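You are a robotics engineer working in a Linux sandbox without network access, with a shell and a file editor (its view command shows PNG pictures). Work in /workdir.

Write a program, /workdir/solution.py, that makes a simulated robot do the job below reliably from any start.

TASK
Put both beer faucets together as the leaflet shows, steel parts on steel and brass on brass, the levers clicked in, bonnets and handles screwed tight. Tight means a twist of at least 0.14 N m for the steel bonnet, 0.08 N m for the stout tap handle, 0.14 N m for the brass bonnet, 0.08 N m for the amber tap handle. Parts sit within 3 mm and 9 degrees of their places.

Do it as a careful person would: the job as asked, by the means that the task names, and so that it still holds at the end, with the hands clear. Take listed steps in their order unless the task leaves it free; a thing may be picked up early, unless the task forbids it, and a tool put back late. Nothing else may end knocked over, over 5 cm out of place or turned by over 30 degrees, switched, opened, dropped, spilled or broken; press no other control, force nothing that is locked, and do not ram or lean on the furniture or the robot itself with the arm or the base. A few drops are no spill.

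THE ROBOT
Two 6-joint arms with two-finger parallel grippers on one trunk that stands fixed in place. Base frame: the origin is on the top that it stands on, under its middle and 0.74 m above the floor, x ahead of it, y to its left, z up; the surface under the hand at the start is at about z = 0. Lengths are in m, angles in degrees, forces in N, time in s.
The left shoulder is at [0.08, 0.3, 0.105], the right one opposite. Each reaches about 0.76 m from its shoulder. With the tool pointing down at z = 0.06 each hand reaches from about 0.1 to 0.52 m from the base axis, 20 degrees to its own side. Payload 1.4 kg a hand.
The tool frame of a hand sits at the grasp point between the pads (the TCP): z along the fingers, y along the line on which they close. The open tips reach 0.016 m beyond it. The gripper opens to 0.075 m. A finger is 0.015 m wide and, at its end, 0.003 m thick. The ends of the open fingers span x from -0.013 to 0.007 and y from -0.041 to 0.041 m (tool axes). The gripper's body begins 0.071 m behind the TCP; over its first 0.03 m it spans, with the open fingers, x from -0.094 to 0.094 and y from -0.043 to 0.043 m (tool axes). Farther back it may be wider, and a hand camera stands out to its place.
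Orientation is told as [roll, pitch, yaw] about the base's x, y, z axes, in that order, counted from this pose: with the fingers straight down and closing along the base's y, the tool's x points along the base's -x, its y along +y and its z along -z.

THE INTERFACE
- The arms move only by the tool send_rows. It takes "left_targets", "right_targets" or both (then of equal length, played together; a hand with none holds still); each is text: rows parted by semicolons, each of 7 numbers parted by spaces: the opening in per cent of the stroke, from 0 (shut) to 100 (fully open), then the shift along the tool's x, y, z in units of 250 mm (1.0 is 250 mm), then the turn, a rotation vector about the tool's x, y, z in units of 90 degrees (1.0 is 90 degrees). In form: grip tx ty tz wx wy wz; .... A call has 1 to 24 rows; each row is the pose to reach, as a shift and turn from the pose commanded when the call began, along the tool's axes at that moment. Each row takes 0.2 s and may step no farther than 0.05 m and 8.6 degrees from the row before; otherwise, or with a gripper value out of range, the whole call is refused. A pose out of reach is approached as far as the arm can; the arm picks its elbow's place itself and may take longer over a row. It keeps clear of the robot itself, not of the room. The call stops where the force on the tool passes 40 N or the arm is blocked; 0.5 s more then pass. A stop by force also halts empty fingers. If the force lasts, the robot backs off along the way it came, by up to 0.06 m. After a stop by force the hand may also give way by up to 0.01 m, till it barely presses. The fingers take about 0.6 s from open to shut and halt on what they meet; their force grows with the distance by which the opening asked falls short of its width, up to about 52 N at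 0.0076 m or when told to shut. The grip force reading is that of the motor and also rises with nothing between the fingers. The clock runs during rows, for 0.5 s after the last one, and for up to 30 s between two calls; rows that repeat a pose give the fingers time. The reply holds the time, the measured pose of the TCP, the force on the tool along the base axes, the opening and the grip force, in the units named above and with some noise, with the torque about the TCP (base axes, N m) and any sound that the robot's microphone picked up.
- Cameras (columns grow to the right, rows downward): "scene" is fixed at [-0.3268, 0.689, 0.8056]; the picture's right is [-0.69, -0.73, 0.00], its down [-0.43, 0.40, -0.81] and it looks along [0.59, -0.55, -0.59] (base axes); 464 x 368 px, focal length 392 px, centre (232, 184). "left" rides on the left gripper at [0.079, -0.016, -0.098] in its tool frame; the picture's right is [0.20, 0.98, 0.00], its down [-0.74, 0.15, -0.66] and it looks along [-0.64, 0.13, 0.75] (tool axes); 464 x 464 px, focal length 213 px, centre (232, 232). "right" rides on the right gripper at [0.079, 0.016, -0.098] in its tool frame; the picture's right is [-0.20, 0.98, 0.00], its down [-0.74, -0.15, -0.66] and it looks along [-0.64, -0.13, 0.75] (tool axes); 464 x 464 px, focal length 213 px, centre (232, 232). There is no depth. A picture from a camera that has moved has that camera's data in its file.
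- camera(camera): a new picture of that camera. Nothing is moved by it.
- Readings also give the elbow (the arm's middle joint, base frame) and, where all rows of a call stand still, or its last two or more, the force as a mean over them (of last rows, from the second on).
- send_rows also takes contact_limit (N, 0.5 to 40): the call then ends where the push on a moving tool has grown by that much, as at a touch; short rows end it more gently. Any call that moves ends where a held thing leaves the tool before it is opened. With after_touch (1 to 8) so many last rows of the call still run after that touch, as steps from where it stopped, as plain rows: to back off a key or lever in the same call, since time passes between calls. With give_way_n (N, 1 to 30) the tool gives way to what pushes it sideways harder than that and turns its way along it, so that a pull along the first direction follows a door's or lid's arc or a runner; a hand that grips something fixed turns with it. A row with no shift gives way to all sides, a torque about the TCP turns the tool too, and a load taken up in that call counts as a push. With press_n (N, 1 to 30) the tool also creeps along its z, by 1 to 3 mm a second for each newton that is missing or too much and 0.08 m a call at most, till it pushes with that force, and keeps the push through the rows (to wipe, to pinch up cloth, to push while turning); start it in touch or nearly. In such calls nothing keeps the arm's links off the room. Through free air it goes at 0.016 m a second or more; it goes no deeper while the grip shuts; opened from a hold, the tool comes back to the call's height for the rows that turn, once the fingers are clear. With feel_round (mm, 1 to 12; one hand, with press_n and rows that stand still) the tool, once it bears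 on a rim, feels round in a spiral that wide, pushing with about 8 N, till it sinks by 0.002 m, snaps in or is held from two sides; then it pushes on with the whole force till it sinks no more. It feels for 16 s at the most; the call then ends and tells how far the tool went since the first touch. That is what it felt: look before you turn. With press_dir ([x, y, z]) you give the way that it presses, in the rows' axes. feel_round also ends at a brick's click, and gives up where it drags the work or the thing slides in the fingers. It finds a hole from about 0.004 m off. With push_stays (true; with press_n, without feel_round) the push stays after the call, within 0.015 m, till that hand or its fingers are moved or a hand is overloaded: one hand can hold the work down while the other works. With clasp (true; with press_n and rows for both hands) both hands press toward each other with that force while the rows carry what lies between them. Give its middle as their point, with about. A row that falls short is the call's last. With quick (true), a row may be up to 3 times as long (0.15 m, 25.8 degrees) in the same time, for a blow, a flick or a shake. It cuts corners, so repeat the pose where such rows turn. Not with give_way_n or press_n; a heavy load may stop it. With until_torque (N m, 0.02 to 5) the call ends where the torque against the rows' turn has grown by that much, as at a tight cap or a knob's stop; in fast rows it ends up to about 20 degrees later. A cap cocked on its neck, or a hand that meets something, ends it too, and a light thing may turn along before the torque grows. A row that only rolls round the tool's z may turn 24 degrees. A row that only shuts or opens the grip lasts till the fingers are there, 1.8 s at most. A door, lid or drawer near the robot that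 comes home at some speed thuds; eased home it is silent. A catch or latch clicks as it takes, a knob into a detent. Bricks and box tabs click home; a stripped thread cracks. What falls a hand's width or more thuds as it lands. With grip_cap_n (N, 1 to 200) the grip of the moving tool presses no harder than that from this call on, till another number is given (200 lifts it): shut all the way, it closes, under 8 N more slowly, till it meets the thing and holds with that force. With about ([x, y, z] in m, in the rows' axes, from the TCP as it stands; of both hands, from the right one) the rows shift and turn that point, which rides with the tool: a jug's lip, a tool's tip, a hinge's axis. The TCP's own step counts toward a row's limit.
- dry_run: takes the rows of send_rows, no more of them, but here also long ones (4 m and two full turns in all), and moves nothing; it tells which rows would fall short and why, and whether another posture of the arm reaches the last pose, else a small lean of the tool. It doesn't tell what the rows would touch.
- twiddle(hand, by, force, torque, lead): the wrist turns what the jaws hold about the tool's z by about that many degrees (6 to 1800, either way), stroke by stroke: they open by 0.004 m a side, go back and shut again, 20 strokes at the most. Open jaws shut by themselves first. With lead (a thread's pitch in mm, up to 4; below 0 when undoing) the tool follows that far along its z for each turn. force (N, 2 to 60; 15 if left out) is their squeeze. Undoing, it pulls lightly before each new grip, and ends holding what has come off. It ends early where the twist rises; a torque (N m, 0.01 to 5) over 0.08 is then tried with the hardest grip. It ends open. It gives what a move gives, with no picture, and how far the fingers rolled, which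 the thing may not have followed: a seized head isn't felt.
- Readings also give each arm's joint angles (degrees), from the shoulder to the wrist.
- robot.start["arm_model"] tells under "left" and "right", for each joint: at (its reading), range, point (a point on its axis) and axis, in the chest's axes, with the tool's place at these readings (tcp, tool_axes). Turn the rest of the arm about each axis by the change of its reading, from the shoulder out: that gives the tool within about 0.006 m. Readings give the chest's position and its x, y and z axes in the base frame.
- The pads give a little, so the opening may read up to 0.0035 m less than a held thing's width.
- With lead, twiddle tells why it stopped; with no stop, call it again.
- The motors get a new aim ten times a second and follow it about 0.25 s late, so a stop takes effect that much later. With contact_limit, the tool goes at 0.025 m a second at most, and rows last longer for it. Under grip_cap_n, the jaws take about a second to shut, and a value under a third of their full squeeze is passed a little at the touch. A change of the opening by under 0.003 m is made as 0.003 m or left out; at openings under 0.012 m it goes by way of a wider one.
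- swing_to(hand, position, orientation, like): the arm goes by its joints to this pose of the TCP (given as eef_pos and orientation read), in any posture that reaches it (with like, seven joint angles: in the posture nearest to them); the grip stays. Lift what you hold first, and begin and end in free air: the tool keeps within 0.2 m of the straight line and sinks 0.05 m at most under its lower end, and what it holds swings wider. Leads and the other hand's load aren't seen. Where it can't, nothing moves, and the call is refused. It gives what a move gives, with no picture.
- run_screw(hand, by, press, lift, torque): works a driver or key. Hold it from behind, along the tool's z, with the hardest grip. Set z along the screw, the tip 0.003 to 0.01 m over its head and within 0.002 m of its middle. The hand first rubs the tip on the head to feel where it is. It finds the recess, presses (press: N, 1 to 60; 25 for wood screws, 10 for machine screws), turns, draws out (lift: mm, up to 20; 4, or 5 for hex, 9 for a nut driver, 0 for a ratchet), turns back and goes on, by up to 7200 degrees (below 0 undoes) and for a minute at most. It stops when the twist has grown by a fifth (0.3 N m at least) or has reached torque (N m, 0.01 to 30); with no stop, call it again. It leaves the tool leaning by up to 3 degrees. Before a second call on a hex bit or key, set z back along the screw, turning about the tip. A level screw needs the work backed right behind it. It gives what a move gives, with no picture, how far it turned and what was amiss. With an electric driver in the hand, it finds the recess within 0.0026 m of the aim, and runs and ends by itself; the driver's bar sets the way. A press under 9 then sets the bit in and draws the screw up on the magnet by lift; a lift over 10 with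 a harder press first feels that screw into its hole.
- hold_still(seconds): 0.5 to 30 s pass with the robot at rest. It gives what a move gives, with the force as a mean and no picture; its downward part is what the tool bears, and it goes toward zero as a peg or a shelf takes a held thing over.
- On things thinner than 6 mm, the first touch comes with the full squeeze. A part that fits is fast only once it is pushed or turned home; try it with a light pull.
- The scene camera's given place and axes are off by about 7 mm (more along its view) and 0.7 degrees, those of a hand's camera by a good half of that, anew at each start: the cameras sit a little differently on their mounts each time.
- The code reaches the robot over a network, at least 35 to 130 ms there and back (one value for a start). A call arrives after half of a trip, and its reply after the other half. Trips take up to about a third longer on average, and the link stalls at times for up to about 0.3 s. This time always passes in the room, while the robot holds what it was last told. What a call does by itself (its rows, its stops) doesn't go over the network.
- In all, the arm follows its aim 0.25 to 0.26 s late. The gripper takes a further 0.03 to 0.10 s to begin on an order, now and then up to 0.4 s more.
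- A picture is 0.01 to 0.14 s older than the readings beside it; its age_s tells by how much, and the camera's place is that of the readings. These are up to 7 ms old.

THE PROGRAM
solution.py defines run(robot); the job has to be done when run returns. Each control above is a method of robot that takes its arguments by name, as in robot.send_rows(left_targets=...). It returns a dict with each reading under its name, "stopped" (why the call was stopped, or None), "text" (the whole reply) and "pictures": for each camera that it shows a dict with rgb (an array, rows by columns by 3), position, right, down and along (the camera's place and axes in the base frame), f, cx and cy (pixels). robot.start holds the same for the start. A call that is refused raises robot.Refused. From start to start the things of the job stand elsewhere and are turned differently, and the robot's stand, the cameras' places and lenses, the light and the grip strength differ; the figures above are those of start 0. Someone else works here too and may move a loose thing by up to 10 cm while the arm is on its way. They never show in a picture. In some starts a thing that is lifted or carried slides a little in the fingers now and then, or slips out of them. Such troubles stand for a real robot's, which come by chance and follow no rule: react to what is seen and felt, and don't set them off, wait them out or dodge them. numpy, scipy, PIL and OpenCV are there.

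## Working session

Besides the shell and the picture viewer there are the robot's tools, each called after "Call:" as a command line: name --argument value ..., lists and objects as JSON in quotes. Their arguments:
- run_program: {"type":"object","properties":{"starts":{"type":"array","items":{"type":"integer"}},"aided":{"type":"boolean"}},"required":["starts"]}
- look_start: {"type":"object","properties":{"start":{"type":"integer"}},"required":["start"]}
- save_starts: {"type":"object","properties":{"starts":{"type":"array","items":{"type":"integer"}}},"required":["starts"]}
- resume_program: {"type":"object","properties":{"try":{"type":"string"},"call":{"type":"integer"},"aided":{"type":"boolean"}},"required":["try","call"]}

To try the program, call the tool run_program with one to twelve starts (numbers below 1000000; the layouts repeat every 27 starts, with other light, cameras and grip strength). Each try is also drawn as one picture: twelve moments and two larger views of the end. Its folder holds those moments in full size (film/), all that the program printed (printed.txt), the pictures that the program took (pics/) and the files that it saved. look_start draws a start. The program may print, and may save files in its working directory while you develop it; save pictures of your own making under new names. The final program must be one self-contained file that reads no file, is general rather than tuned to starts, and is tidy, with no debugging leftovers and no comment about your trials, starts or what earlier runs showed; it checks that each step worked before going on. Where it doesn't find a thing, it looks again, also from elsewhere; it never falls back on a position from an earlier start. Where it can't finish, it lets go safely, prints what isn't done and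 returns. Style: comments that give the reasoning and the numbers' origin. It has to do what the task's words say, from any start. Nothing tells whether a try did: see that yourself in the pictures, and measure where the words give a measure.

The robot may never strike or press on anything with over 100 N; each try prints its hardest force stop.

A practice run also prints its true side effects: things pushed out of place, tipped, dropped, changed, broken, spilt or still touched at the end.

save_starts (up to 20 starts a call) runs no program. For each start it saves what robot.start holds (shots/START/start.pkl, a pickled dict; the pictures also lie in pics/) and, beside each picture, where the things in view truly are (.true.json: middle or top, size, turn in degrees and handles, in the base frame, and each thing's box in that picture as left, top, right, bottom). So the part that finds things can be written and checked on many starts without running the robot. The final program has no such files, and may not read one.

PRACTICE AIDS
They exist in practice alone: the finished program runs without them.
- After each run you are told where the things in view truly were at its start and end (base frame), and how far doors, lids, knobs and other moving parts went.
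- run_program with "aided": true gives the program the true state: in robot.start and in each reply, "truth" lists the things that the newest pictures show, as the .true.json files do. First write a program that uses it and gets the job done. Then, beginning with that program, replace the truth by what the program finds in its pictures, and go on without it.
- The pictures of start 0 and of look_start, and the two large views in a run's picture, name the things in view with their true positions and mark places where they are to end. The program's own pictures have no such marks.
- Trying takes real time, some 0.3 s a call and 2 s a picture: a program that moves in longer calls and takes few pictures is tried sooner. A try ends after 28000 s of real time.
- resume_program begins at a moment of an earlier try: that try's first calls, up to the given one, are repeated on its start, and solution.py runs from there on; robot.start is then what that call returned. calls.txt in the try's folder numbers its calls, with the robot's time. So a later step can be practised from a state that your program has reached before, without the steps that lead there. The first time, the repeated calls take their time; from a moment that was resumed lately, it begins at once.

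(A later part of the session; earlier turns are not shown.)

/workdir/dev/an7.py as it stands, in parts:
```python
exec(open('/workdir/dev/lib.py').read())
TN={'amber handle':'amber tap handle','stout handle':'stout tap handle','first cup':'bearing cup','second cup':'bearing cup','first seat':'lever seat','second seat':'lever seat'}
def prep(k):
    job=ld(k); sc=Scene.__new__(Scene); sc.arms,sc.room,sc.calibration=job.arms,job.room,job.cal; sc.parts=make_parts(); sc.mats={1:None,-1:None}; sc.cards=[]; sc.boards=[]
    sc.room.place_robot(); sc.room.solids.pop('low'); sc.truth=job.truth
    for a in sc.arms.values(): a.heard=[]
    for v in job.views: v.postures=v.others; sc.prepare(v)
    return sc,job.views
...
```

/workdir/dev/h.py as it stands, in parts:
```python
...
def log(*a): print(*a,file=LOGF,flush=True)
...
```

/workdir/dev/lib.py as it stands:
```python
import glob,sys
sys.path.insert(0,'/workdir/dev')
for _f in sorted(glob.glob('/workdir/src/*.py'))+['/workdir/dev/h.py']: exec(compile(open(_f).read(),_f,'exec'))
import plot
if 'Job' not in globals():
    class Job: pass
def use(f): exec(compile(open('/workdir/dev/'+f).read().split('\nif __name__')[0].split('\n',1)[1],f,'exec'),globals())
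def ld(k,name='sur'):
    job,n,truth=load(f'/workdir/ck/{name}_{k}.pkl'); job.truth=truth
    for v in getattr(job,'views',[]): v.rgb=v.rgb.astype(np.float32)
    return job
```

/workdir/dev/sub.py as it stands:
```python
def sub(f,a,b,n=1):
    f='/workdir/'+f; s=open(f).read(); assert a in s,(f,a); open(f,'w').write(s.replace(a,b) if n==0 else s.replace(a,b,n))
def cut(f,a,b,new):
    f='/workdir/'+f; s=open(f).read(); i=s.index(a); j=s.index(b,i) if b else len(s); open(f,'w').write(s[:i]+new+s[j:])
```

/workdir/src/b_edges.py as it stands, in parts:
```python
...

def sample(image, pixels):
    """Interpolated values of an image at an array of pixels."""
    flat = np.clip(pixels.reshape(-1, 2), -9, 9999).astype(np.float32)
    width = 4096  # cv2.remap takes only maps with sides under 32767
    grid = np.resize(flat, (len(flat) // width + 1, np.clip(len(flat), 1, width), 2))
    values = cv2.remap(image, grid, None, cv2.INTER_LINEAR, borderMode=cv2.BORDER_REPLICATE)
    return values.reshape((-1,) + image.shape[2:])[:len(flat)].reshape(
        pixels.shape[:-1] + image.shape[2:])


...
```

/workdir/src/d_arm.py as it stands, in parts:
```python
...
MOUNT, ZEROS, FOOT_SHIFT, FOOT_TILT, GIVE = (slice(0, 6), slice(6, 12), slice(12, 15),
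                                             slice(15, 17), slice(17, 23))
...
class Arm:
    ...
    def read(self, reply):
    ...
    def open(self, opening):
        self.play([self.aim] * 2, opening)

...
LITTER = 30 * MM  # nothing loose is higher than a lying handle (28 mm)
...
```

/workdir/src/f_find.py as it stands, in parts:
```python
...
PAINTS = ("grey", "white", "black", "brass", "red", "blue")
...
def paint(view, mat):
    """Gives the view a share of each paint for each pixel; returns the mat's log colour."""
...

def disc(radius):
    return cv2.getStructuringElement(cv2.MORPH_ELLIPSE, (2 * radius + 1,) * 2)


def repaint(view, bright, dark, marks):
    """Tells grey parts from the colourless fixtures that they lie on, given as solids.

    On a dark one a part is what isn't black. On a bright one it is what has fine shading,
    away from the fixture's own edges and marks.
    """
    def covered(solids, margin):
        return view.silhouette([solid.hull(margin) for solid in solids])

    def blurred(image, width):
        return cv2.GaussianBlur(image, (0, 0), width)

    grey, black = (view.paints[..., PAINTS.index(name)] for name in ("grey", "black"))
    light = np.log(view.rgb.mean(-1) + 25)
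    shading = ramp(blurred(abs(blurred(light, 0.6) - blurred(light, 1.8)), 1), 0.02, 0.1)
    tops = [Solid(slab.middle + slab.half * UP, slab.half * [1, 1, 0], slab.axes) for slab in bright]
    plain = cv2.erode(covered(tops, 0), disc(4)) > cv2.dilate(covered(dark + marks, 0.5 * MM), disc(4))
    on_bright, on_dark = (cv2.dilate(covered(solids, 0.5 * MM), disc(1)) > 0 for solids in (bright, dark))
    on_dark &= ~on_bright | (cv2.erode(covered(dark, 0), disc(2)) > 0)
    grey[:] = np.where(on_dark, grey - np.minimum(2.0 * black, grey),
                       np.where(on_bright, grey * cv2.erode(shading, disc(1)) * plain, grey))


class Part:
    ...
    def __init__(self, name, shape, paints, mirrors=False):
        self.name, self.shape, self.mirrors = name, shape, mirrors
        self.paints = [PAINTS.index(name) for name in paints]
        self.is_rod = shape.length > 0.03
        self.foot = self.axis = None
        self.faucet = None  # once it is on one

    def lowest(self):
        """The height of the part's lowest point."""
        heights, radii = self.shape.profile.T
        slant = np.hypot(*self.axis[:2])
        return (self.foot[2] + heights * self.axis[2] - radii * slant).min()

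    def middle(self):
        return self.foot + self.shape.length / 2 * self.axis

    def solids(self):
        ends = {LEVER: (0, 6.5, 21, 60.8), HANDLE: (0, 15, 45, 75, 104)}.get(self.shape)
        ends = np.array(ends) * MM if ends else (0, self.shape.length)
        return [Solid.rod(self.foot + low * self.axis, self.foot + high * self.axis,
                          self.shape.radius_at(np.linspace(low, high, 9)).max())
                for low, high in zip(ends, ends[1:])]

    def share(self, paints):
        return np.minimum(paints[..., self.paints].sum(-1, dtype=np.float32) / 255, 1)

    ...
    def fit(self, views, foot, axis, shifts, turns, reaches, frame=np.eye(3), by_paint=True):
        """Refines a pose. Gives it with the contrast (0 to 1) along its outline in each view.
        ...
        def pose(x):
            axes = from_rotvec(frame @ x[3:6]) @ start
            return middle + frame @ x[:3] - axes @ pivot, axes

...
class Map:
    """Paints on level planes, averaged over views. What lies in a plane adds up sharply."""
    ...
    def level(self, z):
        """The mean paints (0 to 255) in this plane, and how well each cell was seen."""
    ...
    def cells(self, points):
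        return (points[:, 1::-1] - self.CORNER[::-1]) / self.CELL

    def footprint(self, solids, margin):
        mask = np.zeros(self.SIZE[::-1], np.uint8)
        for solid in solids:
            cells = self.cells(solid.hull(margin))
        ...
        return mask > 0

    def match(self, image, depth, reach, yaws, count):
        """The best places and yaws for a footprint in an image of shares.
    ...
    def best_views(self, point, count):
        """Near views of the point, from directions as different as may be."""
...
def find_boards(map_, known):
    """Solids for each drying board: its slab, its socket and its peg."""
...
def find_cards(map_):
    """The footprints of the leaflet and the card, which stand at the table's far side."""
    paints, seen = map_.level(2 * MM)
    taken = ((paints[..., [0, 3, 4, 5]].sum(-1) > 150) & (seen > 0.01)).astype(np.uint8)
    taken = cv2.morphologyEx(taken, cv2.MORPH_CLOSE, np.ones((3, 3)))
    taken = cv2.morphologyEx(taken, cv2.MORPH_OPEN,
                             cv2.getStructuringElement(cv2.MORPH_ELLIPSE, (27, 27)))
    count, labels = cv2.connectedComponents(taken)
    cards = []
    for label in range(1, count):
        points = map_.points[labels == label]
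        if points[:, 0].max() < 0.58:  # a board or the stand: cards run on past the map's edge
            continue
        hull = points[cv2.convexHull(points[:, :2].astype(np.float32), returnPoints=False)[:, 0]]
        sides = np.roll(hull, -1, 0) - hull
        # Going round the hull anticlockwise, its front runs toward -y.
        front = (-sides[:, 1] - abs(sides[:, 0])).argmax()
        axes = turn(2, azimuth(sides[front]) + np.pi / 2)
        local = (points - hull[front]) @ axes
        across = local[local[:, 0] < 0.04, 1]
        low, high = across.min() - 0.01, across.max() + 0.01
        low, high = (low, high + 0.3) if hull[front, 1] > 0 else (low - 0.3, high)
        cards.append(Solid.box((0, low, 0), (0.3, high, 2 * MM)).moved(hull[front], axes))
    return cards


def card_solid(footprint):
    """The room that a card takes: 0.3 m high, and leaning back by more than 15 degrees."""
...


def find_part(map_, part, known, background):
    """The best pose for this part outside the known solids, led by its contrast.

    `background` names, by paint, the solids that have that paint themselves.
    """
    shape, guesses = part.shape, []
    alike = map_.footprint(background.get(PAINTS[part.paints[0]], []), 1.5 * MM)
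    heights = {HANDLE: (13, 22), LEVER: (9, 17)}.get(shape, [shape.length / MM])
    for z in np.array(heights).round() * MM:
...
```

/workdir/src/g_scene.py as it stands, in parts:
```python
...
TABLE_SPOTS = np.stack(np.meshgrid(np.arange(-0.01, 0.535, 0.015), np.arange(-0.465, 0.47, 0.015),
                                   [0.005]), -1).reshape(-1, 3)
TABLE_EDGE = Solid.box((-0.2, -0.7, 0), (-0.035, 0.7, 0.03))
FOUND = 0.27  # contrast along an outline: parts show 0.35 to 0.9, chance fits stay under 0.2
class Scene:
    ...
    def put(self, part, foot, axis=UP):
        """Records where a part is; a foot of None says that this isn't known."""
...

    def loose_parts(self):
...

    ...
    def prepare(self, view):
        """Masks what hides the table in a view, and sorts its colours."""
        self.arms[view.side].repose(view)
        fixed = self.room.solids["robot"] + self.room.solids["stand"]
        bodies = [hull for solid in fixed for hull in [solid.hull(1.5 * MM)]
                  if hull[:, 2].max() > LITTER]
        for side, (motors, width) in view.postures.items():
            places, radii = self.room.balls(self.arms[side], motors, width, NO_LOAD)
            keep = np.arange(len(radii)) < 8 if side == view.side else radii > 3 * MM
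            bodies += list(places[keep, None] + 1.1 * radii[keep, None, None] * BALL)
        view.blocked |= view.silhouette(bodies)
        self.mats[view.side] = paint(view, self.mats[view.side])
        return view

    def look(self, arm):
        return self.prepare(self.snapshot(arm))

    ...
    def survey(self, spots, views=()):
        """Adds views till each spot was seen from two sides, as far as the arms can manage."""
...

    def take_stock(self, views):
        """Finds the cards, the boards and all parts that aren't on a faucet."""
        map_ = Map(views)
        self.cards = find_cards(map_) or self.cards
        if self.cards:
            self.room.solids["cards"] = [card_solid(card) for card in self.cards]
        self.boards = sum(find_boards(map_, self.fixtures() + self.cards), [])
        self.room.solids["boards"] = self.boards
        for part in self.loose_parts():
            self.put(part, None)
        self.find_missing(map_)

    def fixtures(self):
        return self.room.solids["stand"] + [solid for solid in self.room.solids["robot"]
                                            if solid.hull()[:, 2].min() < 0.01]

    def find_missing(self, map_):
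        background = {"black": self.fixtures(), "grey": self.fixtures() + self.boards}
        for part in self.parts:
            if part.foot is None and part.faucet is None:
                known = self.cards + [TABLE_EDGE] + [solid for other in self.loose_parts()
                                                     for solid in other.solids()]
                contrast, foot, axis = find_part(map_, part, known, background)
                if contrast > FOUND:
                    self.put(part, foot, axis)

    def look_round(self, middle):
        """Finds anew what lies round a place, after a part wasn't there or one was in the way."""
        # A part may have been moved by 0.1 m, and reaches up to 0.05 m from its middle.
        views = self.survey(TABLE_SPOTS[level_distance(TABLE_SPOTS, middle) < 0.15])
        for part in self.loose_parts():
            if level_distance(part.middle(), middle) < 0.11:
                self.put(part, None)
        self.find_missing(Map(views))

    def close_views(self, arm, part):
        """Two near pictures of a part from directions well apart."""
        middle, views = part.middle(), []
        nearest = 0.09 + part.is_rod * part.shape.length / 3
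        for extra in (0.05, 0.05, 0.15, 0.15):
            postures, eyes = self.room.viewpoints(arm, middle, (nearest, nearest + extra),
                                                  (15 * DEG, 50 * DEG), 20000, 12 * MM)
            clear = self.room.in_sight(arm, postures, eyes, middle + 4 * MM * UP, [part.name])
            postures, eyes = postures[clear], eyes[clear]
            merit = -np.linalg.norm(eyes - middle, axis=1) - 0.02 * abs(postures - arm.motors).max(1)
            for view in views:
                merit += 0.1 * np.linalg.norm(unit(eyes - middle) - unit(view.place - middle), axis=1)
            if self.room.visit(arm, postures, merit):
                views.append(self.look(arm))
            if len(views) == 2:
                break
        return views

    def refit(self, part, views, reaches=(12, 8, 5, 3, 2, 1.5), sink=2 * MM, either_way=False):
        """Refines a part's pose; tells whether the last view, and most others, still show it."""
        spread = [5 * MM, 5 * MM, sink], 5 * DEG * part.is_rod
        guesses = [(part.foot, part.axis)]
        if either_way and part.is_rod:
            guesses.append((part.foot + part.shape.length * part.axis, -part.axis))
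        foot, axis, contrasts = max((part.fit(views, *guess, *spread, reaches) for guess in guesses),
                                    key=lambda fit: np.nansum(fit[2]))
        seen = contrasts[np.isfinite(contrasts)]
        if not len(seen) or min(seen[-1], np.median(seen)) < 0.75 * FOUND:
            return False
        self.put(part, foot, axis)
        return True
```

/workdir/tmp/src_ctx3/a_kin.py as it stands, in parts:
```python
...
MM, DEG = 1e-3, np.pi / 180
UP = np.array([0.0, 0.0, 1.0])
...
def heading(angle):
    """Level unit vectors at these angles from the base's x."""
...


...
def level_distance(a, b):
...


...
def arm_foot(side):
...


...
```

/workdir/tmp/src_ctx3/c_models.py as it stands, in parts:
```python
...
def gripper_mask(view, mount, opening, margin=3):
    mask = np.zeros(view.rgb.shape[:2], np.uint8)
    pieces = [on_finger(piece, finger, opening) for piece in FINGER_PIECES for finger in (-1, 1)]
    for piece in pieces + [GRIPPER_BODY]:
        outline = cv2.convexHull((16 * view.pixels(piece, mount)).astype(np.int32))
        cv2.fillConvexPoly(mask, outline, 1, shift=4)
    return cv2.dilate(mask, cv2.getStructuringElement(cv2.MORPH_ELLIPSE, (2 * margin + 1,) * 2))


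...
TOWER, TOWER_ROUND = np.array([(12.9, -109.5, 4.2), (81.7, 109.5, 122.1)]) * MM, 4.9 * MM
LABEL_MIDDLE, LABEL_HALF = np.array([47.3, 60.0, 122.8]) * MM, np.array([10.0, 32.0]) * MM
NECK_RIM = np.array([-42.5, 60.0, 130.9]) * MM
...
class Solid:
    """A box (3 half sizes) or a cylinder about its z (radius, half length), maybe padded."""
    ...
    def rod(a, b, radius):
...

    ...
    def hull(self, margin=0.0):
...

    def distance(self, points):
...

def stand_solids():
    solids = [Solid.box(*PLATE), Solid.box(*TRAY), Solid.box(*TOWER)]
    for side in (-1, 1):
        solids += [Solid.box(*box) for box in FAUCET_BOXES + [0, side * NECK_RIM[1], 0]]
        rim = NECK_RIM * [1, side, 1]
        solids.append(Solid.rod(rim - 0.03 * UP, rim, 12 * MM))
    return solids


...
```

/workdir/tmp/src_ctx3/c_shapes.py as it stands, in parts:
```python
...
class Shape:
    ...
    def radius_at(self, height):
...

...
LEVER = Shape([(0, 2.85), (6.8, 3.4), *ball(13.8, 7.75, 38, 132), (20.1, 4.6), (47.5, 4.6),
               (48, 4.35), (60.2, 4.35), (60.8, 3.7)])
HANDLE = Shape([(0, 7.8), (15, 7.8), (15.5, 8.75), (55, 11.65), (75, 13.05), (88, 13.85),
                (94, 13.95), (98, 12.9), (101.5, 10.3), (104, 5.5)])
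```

View /workdir/tmp/m.png

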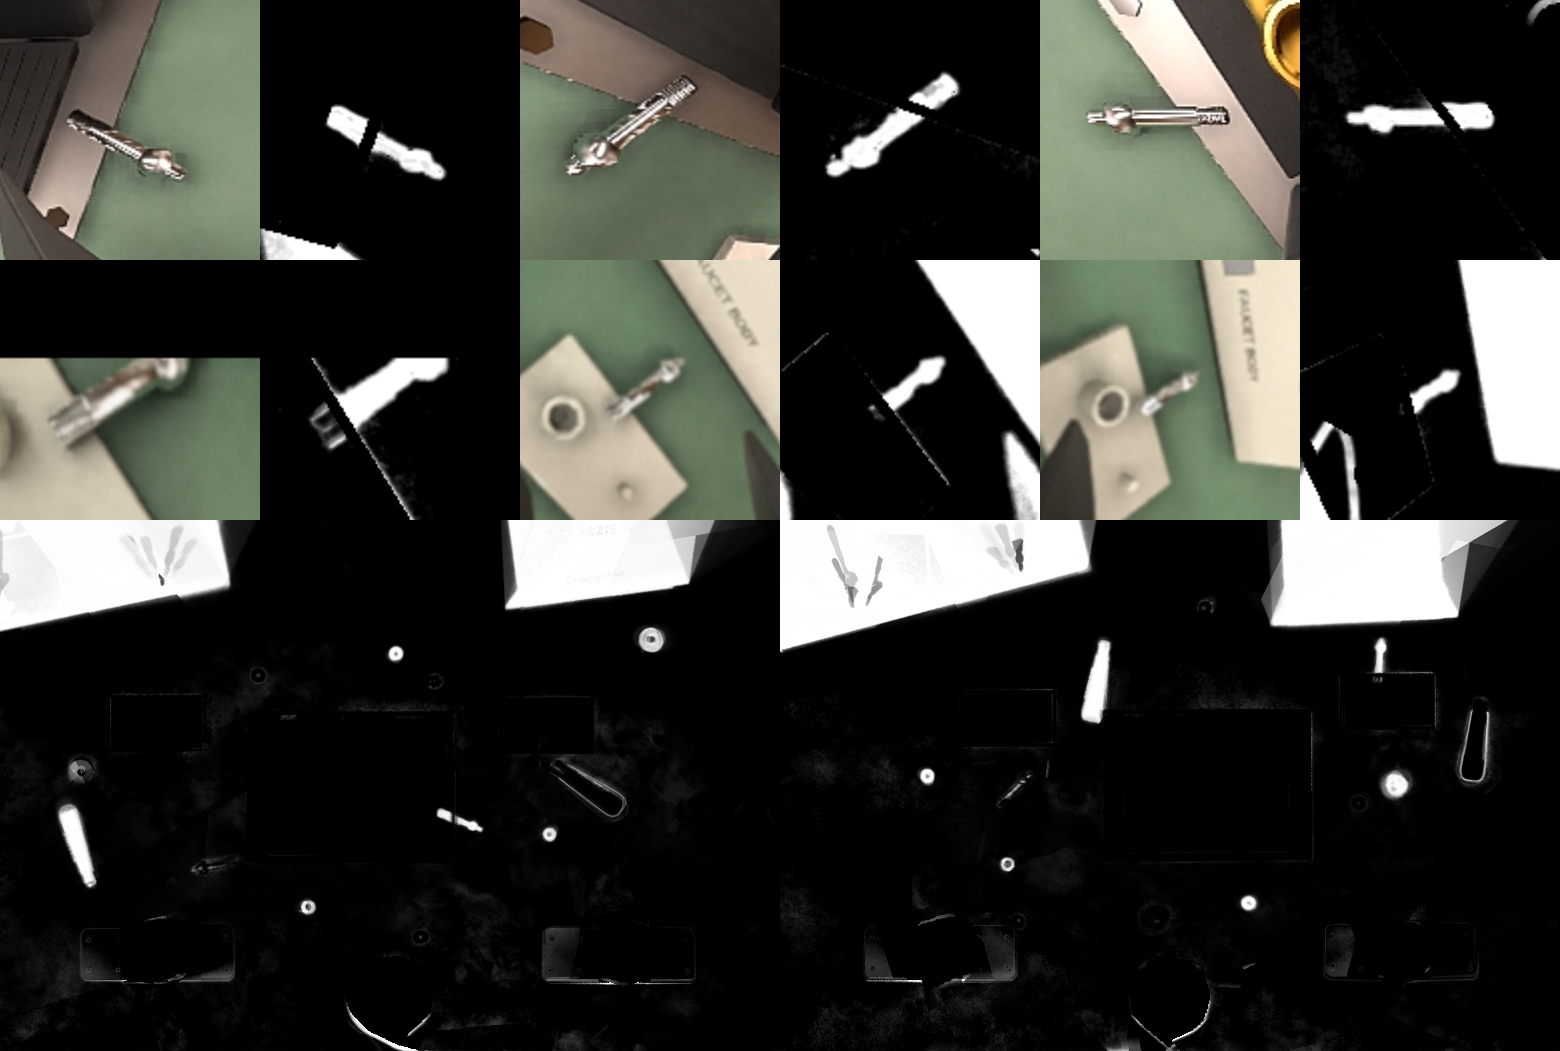

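```bash
cd /workdir; cat > tmp/e.py <<'E'
import sys; sys.path.insert(0,'/workdir/dev')
from sub import *
sub('src/f_find.py','1), 0.02, 0.1)','1), 0.018, 0.07)')
sub('src/f_find.py','''def disc(radius):
    return cv2.getStructuringElement(cv2.MORPH_ELLIPSE, (2 * radius + 1,) * 2)


''','')
sub('src/b_edges.py','''def sample(image, pixels):''','''def disc(radius):
    return cv2.getStructuringElement(cv2.MORPH_ELLIPSE, (2 * radius + 1,) * 2)


def sample(image, pixels):''')
sub('src/c_models.py','cv2.getStructuringElement(cv2.MORPH_ELLIPSE, (2 * margin + 1,) * 2))','disc(margin))')
sub('src/f_find.py','''cv2.MORPH_OPEN,
                             cv2.getStructuringElement(cv2.MORPH_ELLIPSE, (27, 27)))''','cv2.MORPH_OPEN, disc(13))')
sub('src/c_models.py','''LABEL_MIDDLE,''','''BOLT = np.array([85.0, 122.0, 7.0]) * MM  # the top of one of the four in the plate's corners
LABEL_MIDDLE,''')
sub('src/c_models.py','''        solids.append(Solid.rod(rim - 0.03 * UP, rim, 12 * MM))
''','''        solids.append(Solid.rod(rim - 0.03 * UP, rim, 12 * MM))
        solids += [Solid.rod(top * [1, 1, 0], top, 6 * MM) for top in BOLT * [[1, side, 1], [-1, side, 1]]]
''')
sub('src/c_models.py','''def stand_solids():
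''','''def stand_solids():
    """The plate and the tray first, then all that stands on them."""
''')
sub('src/f_find.py','''        self.faucet = None  # once it is on one

''','''        self.faucet = None  # once it is on one
        self.doubts = []  # places where a close look didn't bear it out

    def lying(self, foot, axis):
        """A copy of the part in another pose."""
        ghost = copy.copy(self)
        ghost.foot, ghost.axis = foot, axis
        return ghost

''')
cut('src/f_find.py','def find_part(',None,'''def find_part(map_, part, known, alike, support):
    """The best pose for this part outside the known solids, led by its contrast.

    The solids in `alike` have its paint themselves; support(point) is the height of the ground.
    """
    shape, guesses = part.shape, []
    alike = map_.footprint(alike, 1.5 * MM)
    heights = {HANDLE: (13, 22), LEVER: (9, 17)}.get(shape, shape.length / MM + np.array([0, 12]))
    for z in np.round(heights) * MM:
        paints, seen = map_.level(z)
        image = part.share(paints)
        image[(seen < 0.01) | alike | map_.footprint(known, 1.5 * MM)] = np.nan
        if part.is_rod:
            def depth(x, y):
                return np.minimum(shape.radius_at(x + shape.length / 2) - abs(y) - 0.8 * MM,
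                                  shape.length / 2 - abs(x))
            found = map_.match(image, depth, shape.length / 2, np.arange(0, 360, 6) * DEG, 3)
            guesses += [(score, middle + (z - 2 * MM) * UP - shape.length / 2 * axis, axis)
                        for score, middle, yaw in found for axis in (heading(yaw), -heading(yaw))]
        else:
            def depth(x, y):
                off = np.hypot(x, y)
                return np.where(off < 5 * MM, -1 * MM, shape.radius - off)
            guesses += [(score, middle + support(middle) * UP, UP)
                        for score, middle, _ in map_.match(image, depth, shape.radius, [0], 5)
                        if abs(support(middle) + shape.length - z) < 6 * MM]
    best = (0.0, None, None)
    enough = max([0.12] + [0.4 * guess[0] for guess in guesses if not part.doubts])
    for score, foot, axis in guesses:
        views = map_.best_views(foot + shape.length / 2 * axis, 6)
        if score > enough and views:
            spread = (4 * MM, 6 * DEG) if part.is_rod else ([2 * MM, 2 * MM, 0.5 * MM], 0)
            foot, axis, contrasts = part.fit(views, foot, axis, *spread, (4, 3, 3, 2, 1.5))
            spine = foot + np.linspace(0, shape.length, 9)[:, None] * axis
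            if all(solid.distance(spine[4]) > 0 for solid in known):
                # An outline that a fixture of the same paint could lend it counts half; so
                # does one sunk in the table, or one that a close look didn't bear out before.
                lent = sample(alike.astype(np.float32), map_.cells(spine)).mean()
                flaws = (lent**2 + (part.lying(foot, axis).lowest() < -3.5 * MM)
                         + sum(level_distance(spine[4], place) < 15 * MM for place in part.doubts))
                best = max(best, (np.median(np.nan_to_num(contrasts)) / 2**flaws, foot, axis),
                           key=lambda pose: pose[0])
    return best
''')
sub('src/g_scene.py','''                  if hull[:, 2].max() > LITTER]
''','''                  if hull[:, 2].max() > LITTER]
        bodies += [card_solid(card).hull(3 * MM) for card in self.cards]
''')
sub('src/g_scene.py','''        self.mats[view.side] = paint(view, self.mats[view.side])
''','''        self.mats[view.side] = paint(view, self.mats[view.side])
        plate, tray, *rest = self.room.solids["stand"]
        repaint(view, [plate] + self.boards[::3], [tray] + self.robot_feet(),
                rest + self.boards[1::3] + self.boards[2::3])
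''')
cut('src/g_scene.py','    def take_stock','    def close_views','''    def take_stock(self, views):
        """Finds the cards, the boards and all parts that aren't on a faucet."""
        map_ = Map(views)
        self.cards = self.cards or find_cards(map_)
        if self.cards:
            self.room.solids["cards"] = [card_solid(card) for card in self.cards]
        self.boards = sum(find_boards(map_, self.room.solids["stand"] + self.robot_feet() + self.cards), [])
        self.room.solids["boards"] = self.boards
        for part in self.loose_parts():
            self.put(part, None)
        self.find_missing(Map([self.prepare(view) for view in views]))

    def robot_feet(self):
        return [solid for solid in self.room.solids["robot"] if solid.hull()[:, 2].min() < 0.01]

    def support(self, point):
        """The height of the mat, or of the low fixture that lies at this point."""
        column = point * [1, 1, 0] + np.arange(0, LITTER, 0.5 * MM)[:, None] * UP
        inside = self.room.distance(column, [part.name for part in self.parts]) < 0.1 * MM
        return column[inside, 2].max(initial=0)

    def find_missing(self, map_):
        alike = {"black": self.robot_feet() + self.room.solids["stand"], "grey": self.robot_feet()}
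        for part in self.parts:
            if part.foot is None and part.faucet is None:
                known = self.cards + [TABLE_EDGE] + [solid for other in self.loose_parts()
                                                     for solid in other.solids()]
                contrast, foot, axis = find_part(map_, part, known, alike.get(PAINTS[part.paints[0]], []),
                                                 self.support)
                log("find", part.name, f"{contrast:.2f}", None if foot is None else foot / MM, axis)
                if contrast > FOUND:
                    self.put(part, foot, axis)

    def look_round(self, middle):
        """Finds anew what lies round a place, after a part wasn't there or one was in the way."""
        # A part may have been moved by 0.1 m, and reaches up to 0.05 m from its middle.
        map_ = Map(self.survey(TABLE_SPOTS[level_distance(TABLE_SPOTS, middle) < 0.15]))
        for part in self.loose_parts():
            views = map_.best_views(part.middle(), 4)
            if level_distance(part.middle(), middle) < 0.11 and views and not self.refit(part, views[::-1]):
                self.put(part, None)
        self.find_missing(map_)

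''')
cut('src/g_scene.py','    def refit(',None,'''    def refit(self, part, views, reaches=(12, 8, 5, 3, 2, 1.5), ground=None, either_way=False):
        """Refines a part's pose; tells whether the last view, and most others, still show it.

        `ground` is the height at which the table was felt.
        """
        guesses, sink = [(part.foot, part.axis)], 2 * MM
        if not part.is_rod:
            # From views close together the height is unsure, but a ring stands on the ground.
            ground, sink = (self.support(part.middle()), 1 * MM) if ground is None else (ground, 0.1 * MM)
            guesses = [(part.foot + (ground - part.lowest()) * UP, part.axis)]
        elif either_way:
            guesses.append((part.foot + part.shape.length * part.axis, -part.axis))
        spread = [5 * MM, 5 * MM, sink], 5 * DEG * part.is_rod
        foot, axis, contrasts = max((part.fit(views, *guess, *spread, reaches) for guess in guesses),
                                    key=lambda fit: np.nansum(fit[2]))
        seen = contrasts[np.isfinite(contrasts)]
        log("refit", part.name, (foot - part.foot) / MM, contrasts)
        if not len(seen) or min(seen[-1], np.median(seen)) < 0.75 * FOUND:
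            return False
        self.put(part, foot, axis)
        return True
''')
E
python tmp/e.py; sed -i 's/sc.room.solids.pop(.low.); sc.truth=job.truth/sc.room.solids.pop("low"); sc.truth=job.truth; sc.room.solids["stand"]=[s.moved(*stand_frame(sc.calibration.stand)) for s in stand_solids()]/; s/^if __name__==.__main__.:/if __name__=="__main__":\n    log=lambda *a:0/' dev/an7.py; (python dev/an7.py 0 1 2 3 5 6 > tmp/a.txt 2>&1 & python dev/an7.py 8 9 10 11 12 13 > tmp/b.txt 2>&1; wait); cat tmp/a.txt tmp/b.txt
```

```text
== 0 2 6 56s q [0.66 0.23 0.58 0.59 0.66 0.65 0.64 0.65 0.64 0.61 0.55 0.83]
   stout handle MISSING None
== 1 2 6 54s q [0.74 0.37 0.56 0.76 0.57 0.52 0.   0.73 0.8  0.6  0.31 0.  ]
   second cup MISSING None
  second seat   [  18.9 -116.2   -0.2] tilt 0.0 [439.  57.   5.]
   steel collar MISSING None
== 2 2 6 54s q [0.74 0.54 0.53 0.76 0.64 0.69 0.57 0.91 0.54 0.61 0.46 0.81]
== 3 2 6 50s q [0.67 0.47 0.66 0.75 0.52 0.62 0.17 0.86 0.83 0.63 0.55 0.82]
   second cup MISSING None
== 5 2 6 50s q [0.76 0.5  0.5  0.67 0.62 0.63 0.63 0.82 0.73 0.53 0.51 0.87]
== 6 3 6 49s q [0.87 0.58 0.48 0.84 0.53 0.7  0.58 0.71 0.79 0.6  0.49 0.89]
== 8 2 6 53s q [0.72 0.55 0.57 0.79 0.52 0.59 0.58 0.8  0.35 0.57 0.55 0.81]
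  steel lever   [ 5.2 -1.3 -2.3] tilt 17.1 [ 440. -274.    8.]
== 9 2 6 52s q [0.78 0.56 0.56 0.79 0.63 0.64 0.61 0.82 0.81 0.59 0.38 0.87]
== 10 2 6 53s q [0.81 0.39 0.6  0.82 0.45 0.63 0.49 0.7  0.77 0.51 0.36 0.96]
== 11 2 6 51s q [0.9  0.52 0.67 0.82 0.55 0.62 0.59 0.78 0.77 0.52 0.5  0.8 ]
  steel collar  [-0.8 -2.3  2.3] tilt 0.0 [192. 220.   9.]
== 12 2 6 48s q [0.71 0.45 0.58 0.49 0.51 0.63 0.62 0.87 0.8  0.57 0.53 0.9 ]
== 13 2 6 50s q [0.82 0.42 0.53 0.7  0.51 0.65 0.59 0.82 0.77 0.59 0.53 0.69]
  steel lever   [-371.4  411.4    3.3] tilt -2.7 [ 13. 329.  12.]
```

View /workdir/tmp/m0.png

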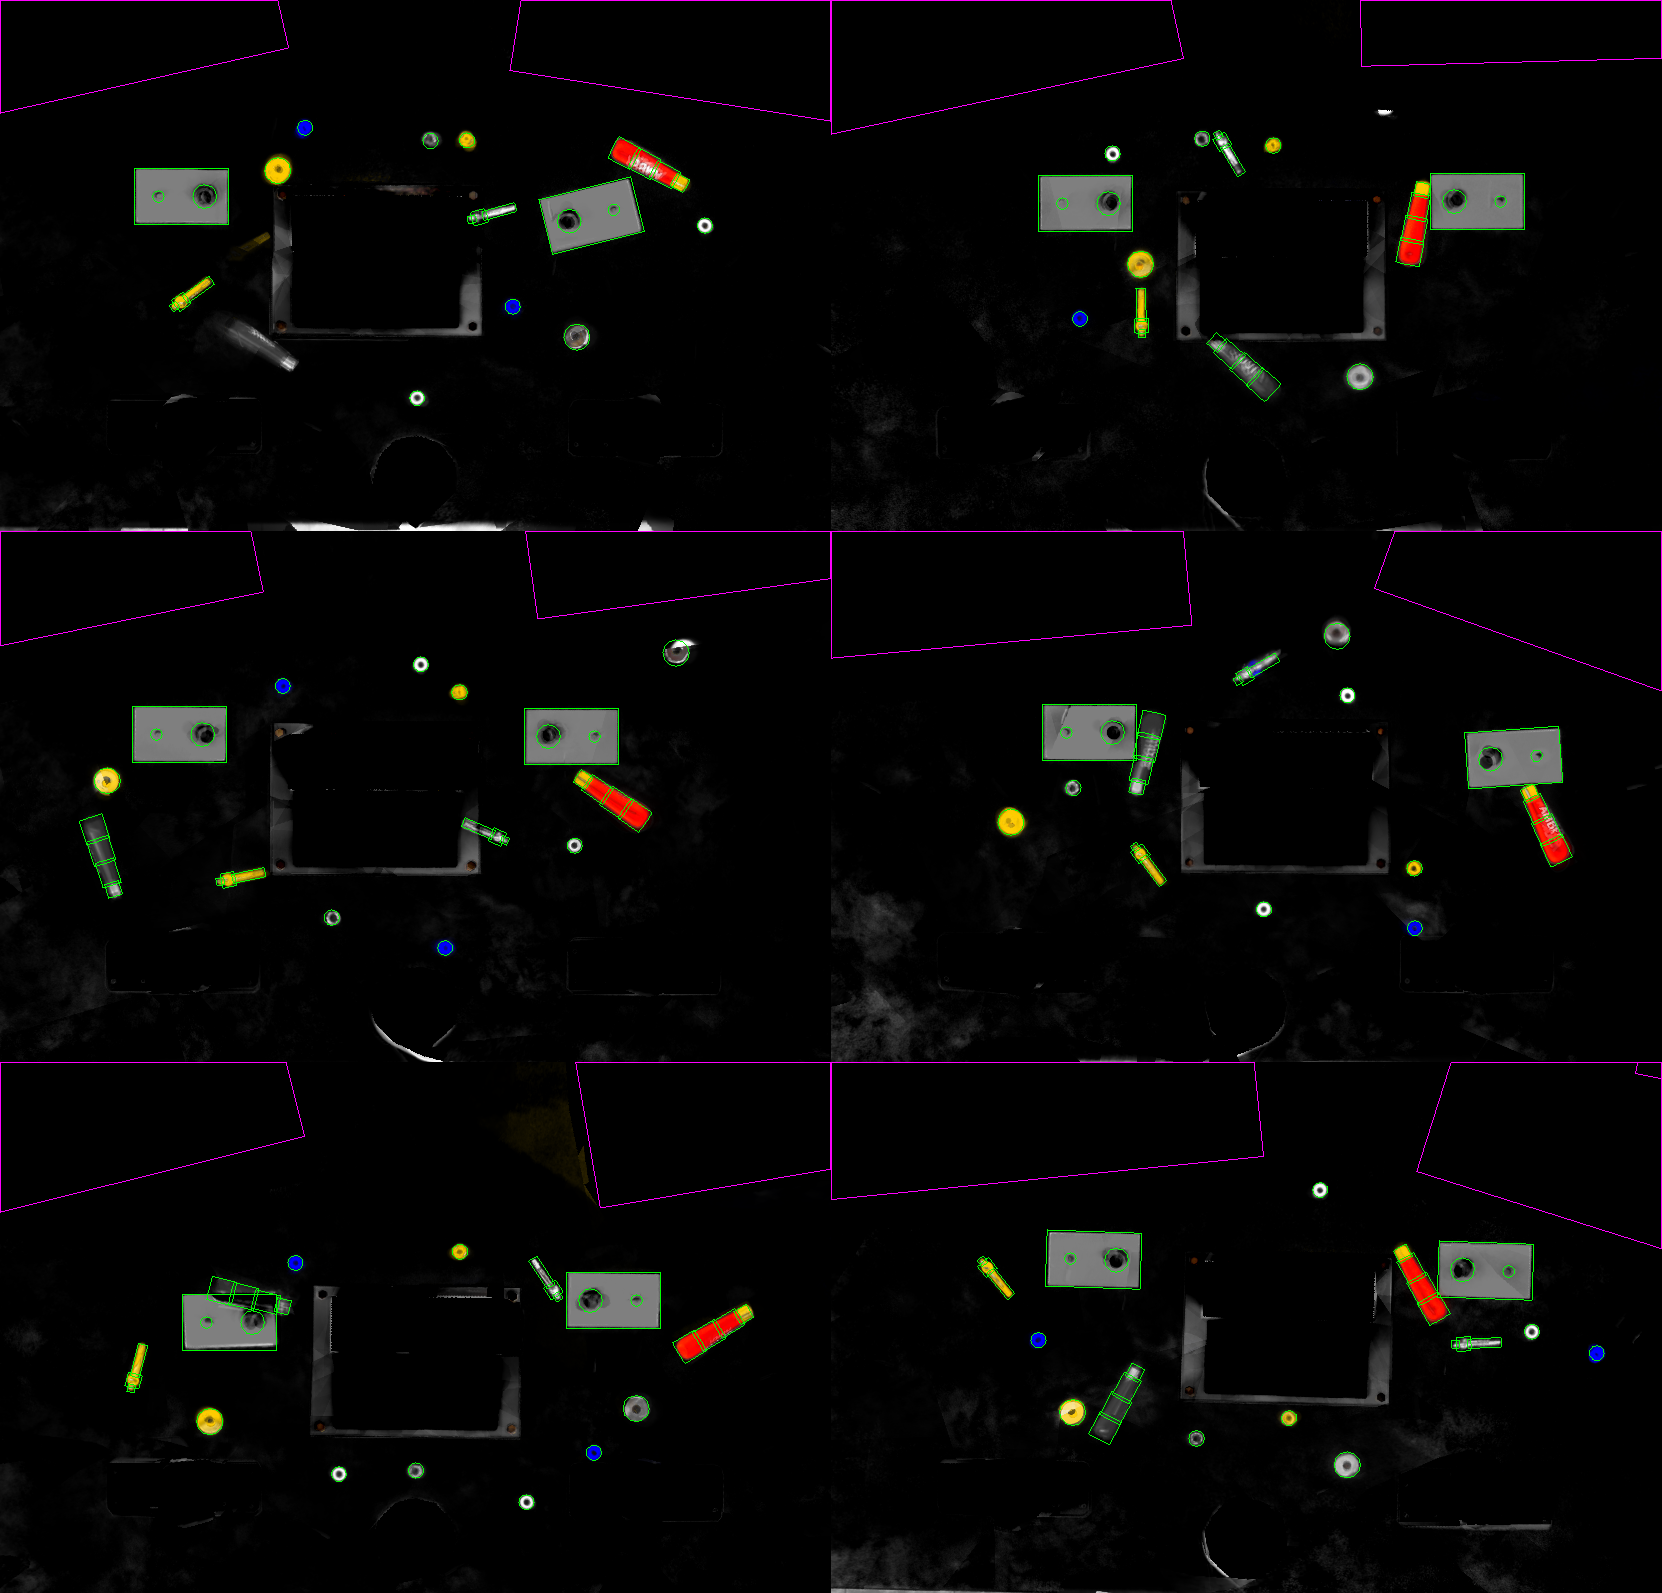

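View /workdir/tmp/m8.png

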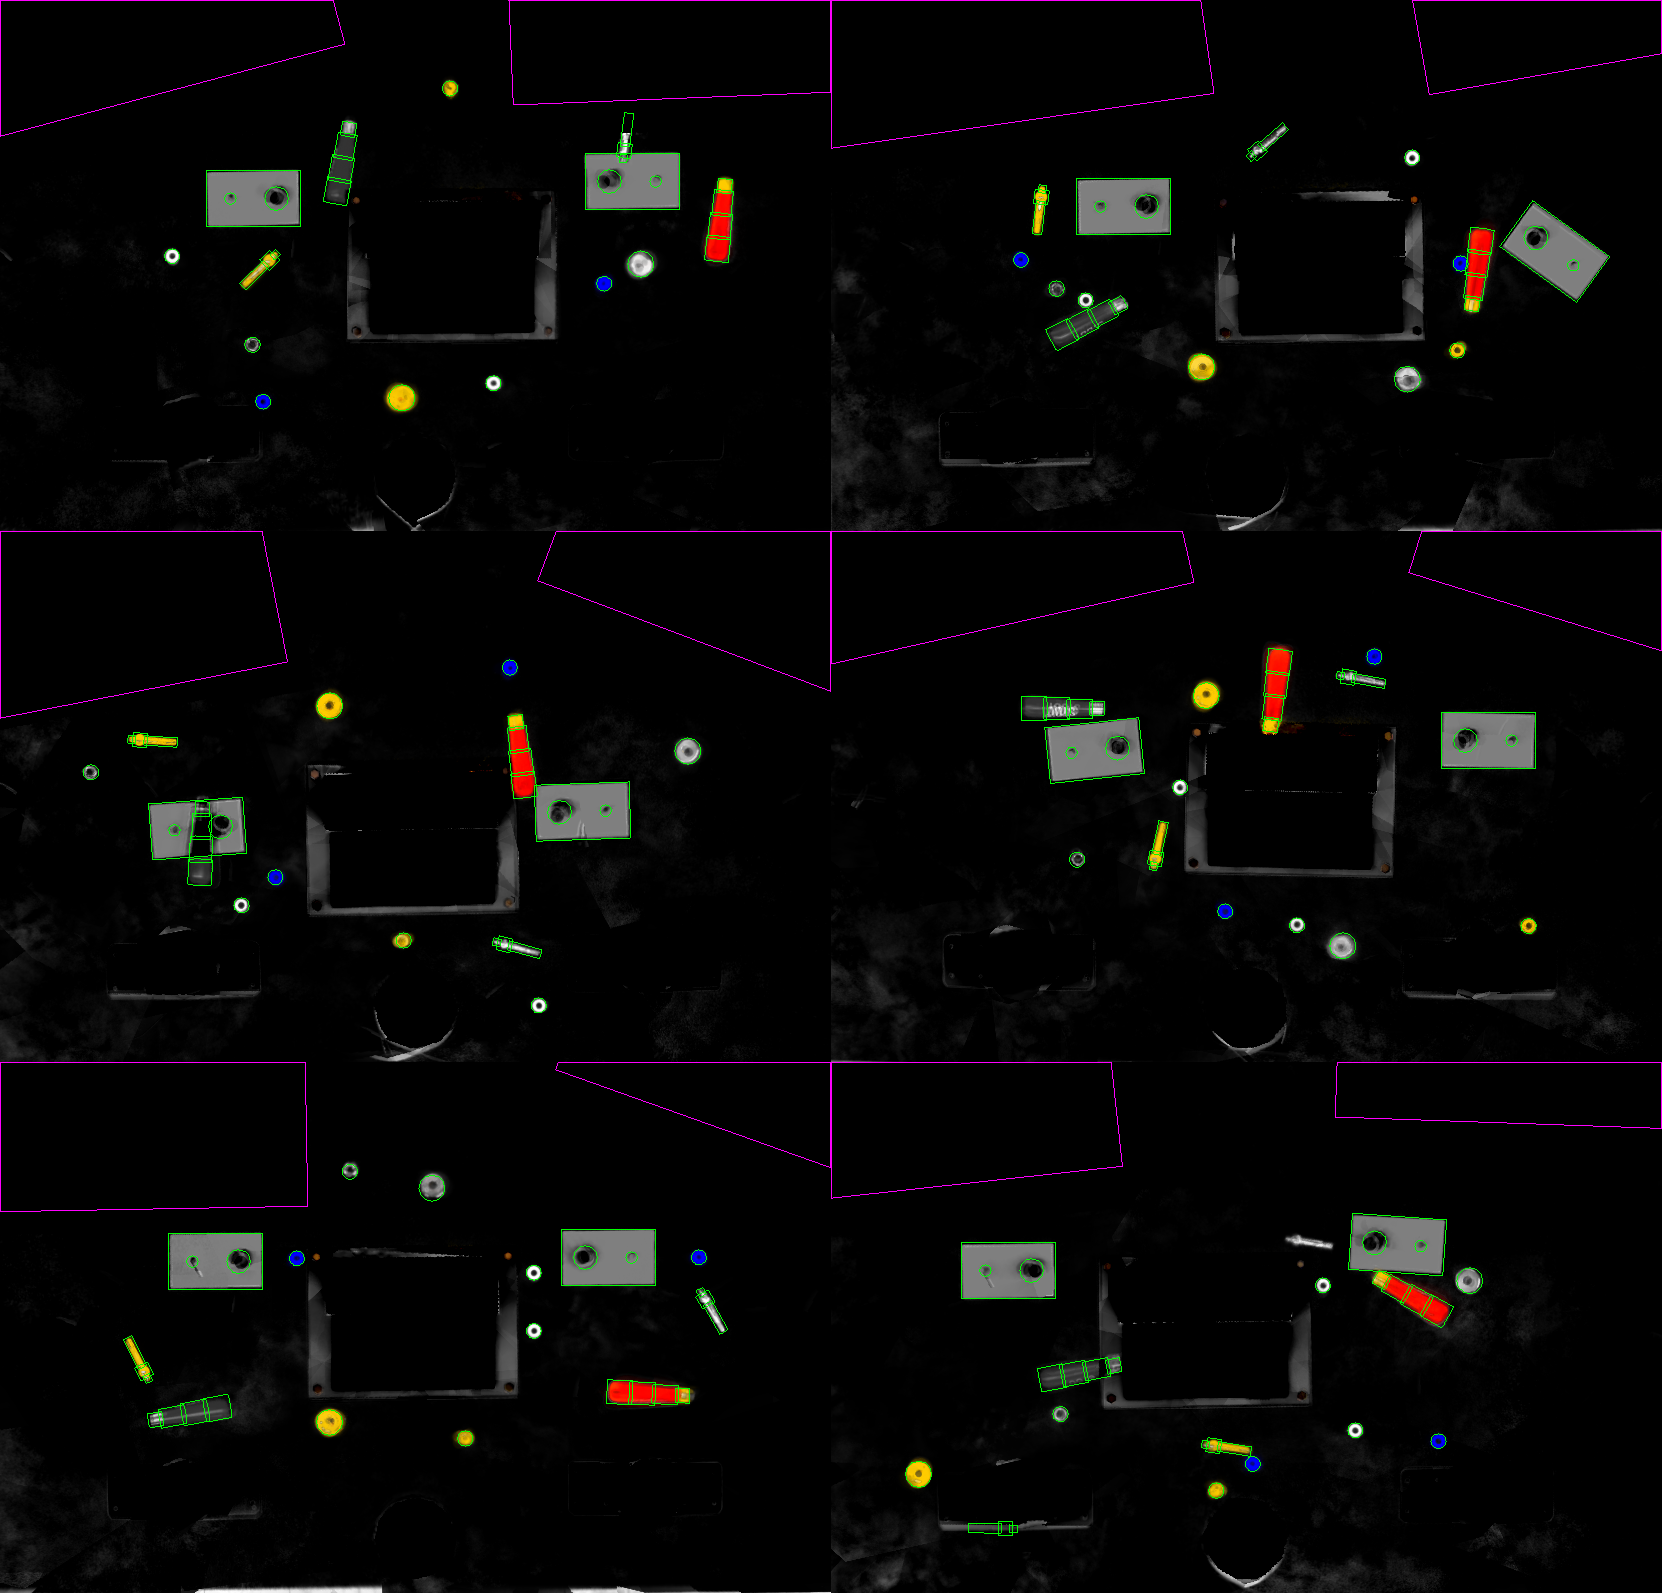

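```bash
cd /workdir; cat > tmp/p.py <<'E'
exec(open('/workdir/dev/lib.py').read()); use('an7.py'); log=lambda *a:0
repaint=lambda *a:0
for k in map(int,sys.argv[1:]):
    sc,views=prep(k); m=Map(views); P,seen=m.level(0.003); G=P[...,0]/255; X,Y=m.points[...,0],m.points[...,1]; out=[]
    for side,arm in sc.arms.items():
        c=(arm_foot(side)+arm.errors[FOOT_SHIFT]); r=[]
        for sy in(-1,1):
            band=(abs(Y-c[1]-sy*0.07)<0.012)[0]; prof=G[:,band].mean(1); xs=X[:,0]-c[0]; w=(abs(xs)<0.06)&(prof>0.5); r+=[xs[w].min(),xs[w].max()]
        band=(abs(X-c[0])<0.02)[:,0]; prof=G[band].mean(0); ys=Y[0]-c[1]; w=(abs(ys)<0.12)&(prof>0.5); r+=[ys[w].min(),ys[w].max()]
        out.append(str((np.array(r)/MM).round())+str((arm.errors[FOOT_SHIFT]/MM).round(1)))
    print(k,*out)
E
(python tmp/p.py 1 2 3 5 6 > tmp/a.txt 2>&1 & python tmp/p.py 8 9 10 11 13 > tmp/b.txt 2>&1; wait); cat tmp/a.txt tmp/b.txt
```

```text
1 [-38.  31. -38.  30. -96.  99.][ 0.   0.9 -2.7] [-35.  33. -36.  31. -94. 103.][-0.  -0.9 -0.9]
2 [-39.  29. -39.  29. -98.  98.][-0.2  1.4 -3.7] [-40.  27. -40.  27. -94. 102.][ 0.2 -1.5 -1.7]
3 [-36.  31. -36.  32. -99.  99.][ 0.  -0.2 -3.1] [-38.  30. -38.  30. -98.  98.][-0.   0.2 -1.8]
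5 [-28.  40. -27.  42. -98. 100.][-0.2 -1.1 -2.5] [-35.  32. -34.  34. -99.  97.][ 0.2  1.1 -1.9]
6 [-29.  38. -24.  43. -97.  98.][-0.6  0.9  1.7] [-46.  20. -43.  25. -96. 101.][ 0.6 -0.9 -1.8]
8 [-39.  30. -40.  28. -98.  98.][ 0.1 -1.1 -0.9] [-36.  33. -36.  31. -99.  98.][-0.1  1.1 -1.6]
9 [ -44.   23.  -44.   22. -100.   96.][ 0.3  1.2 -4.3] [-32.  35. -36.  31. -96.  99.][-0.3 -1.2 -0.4]
10 [-44.  23. -47.  21. -98.  98.][ 0.2  0.3 -4.3] [-35.  33. -36.  31. -95. 100.][-0.1 -0.3 -1.3]
11 [ -36.   33.  -31.   35. -103.   92.][-0.2  0.4  0.5] [ -47.   21.  -46.   22. -102.   94.][ 0.2 -0.3 -4.2]
13 [ -44.   23.  -47.   21. -100.   97.][ 0.2  0.7 -3.3] [-36.  31. -37.  30. -98.  99.][-0.2 -0.7 -3. ]
```

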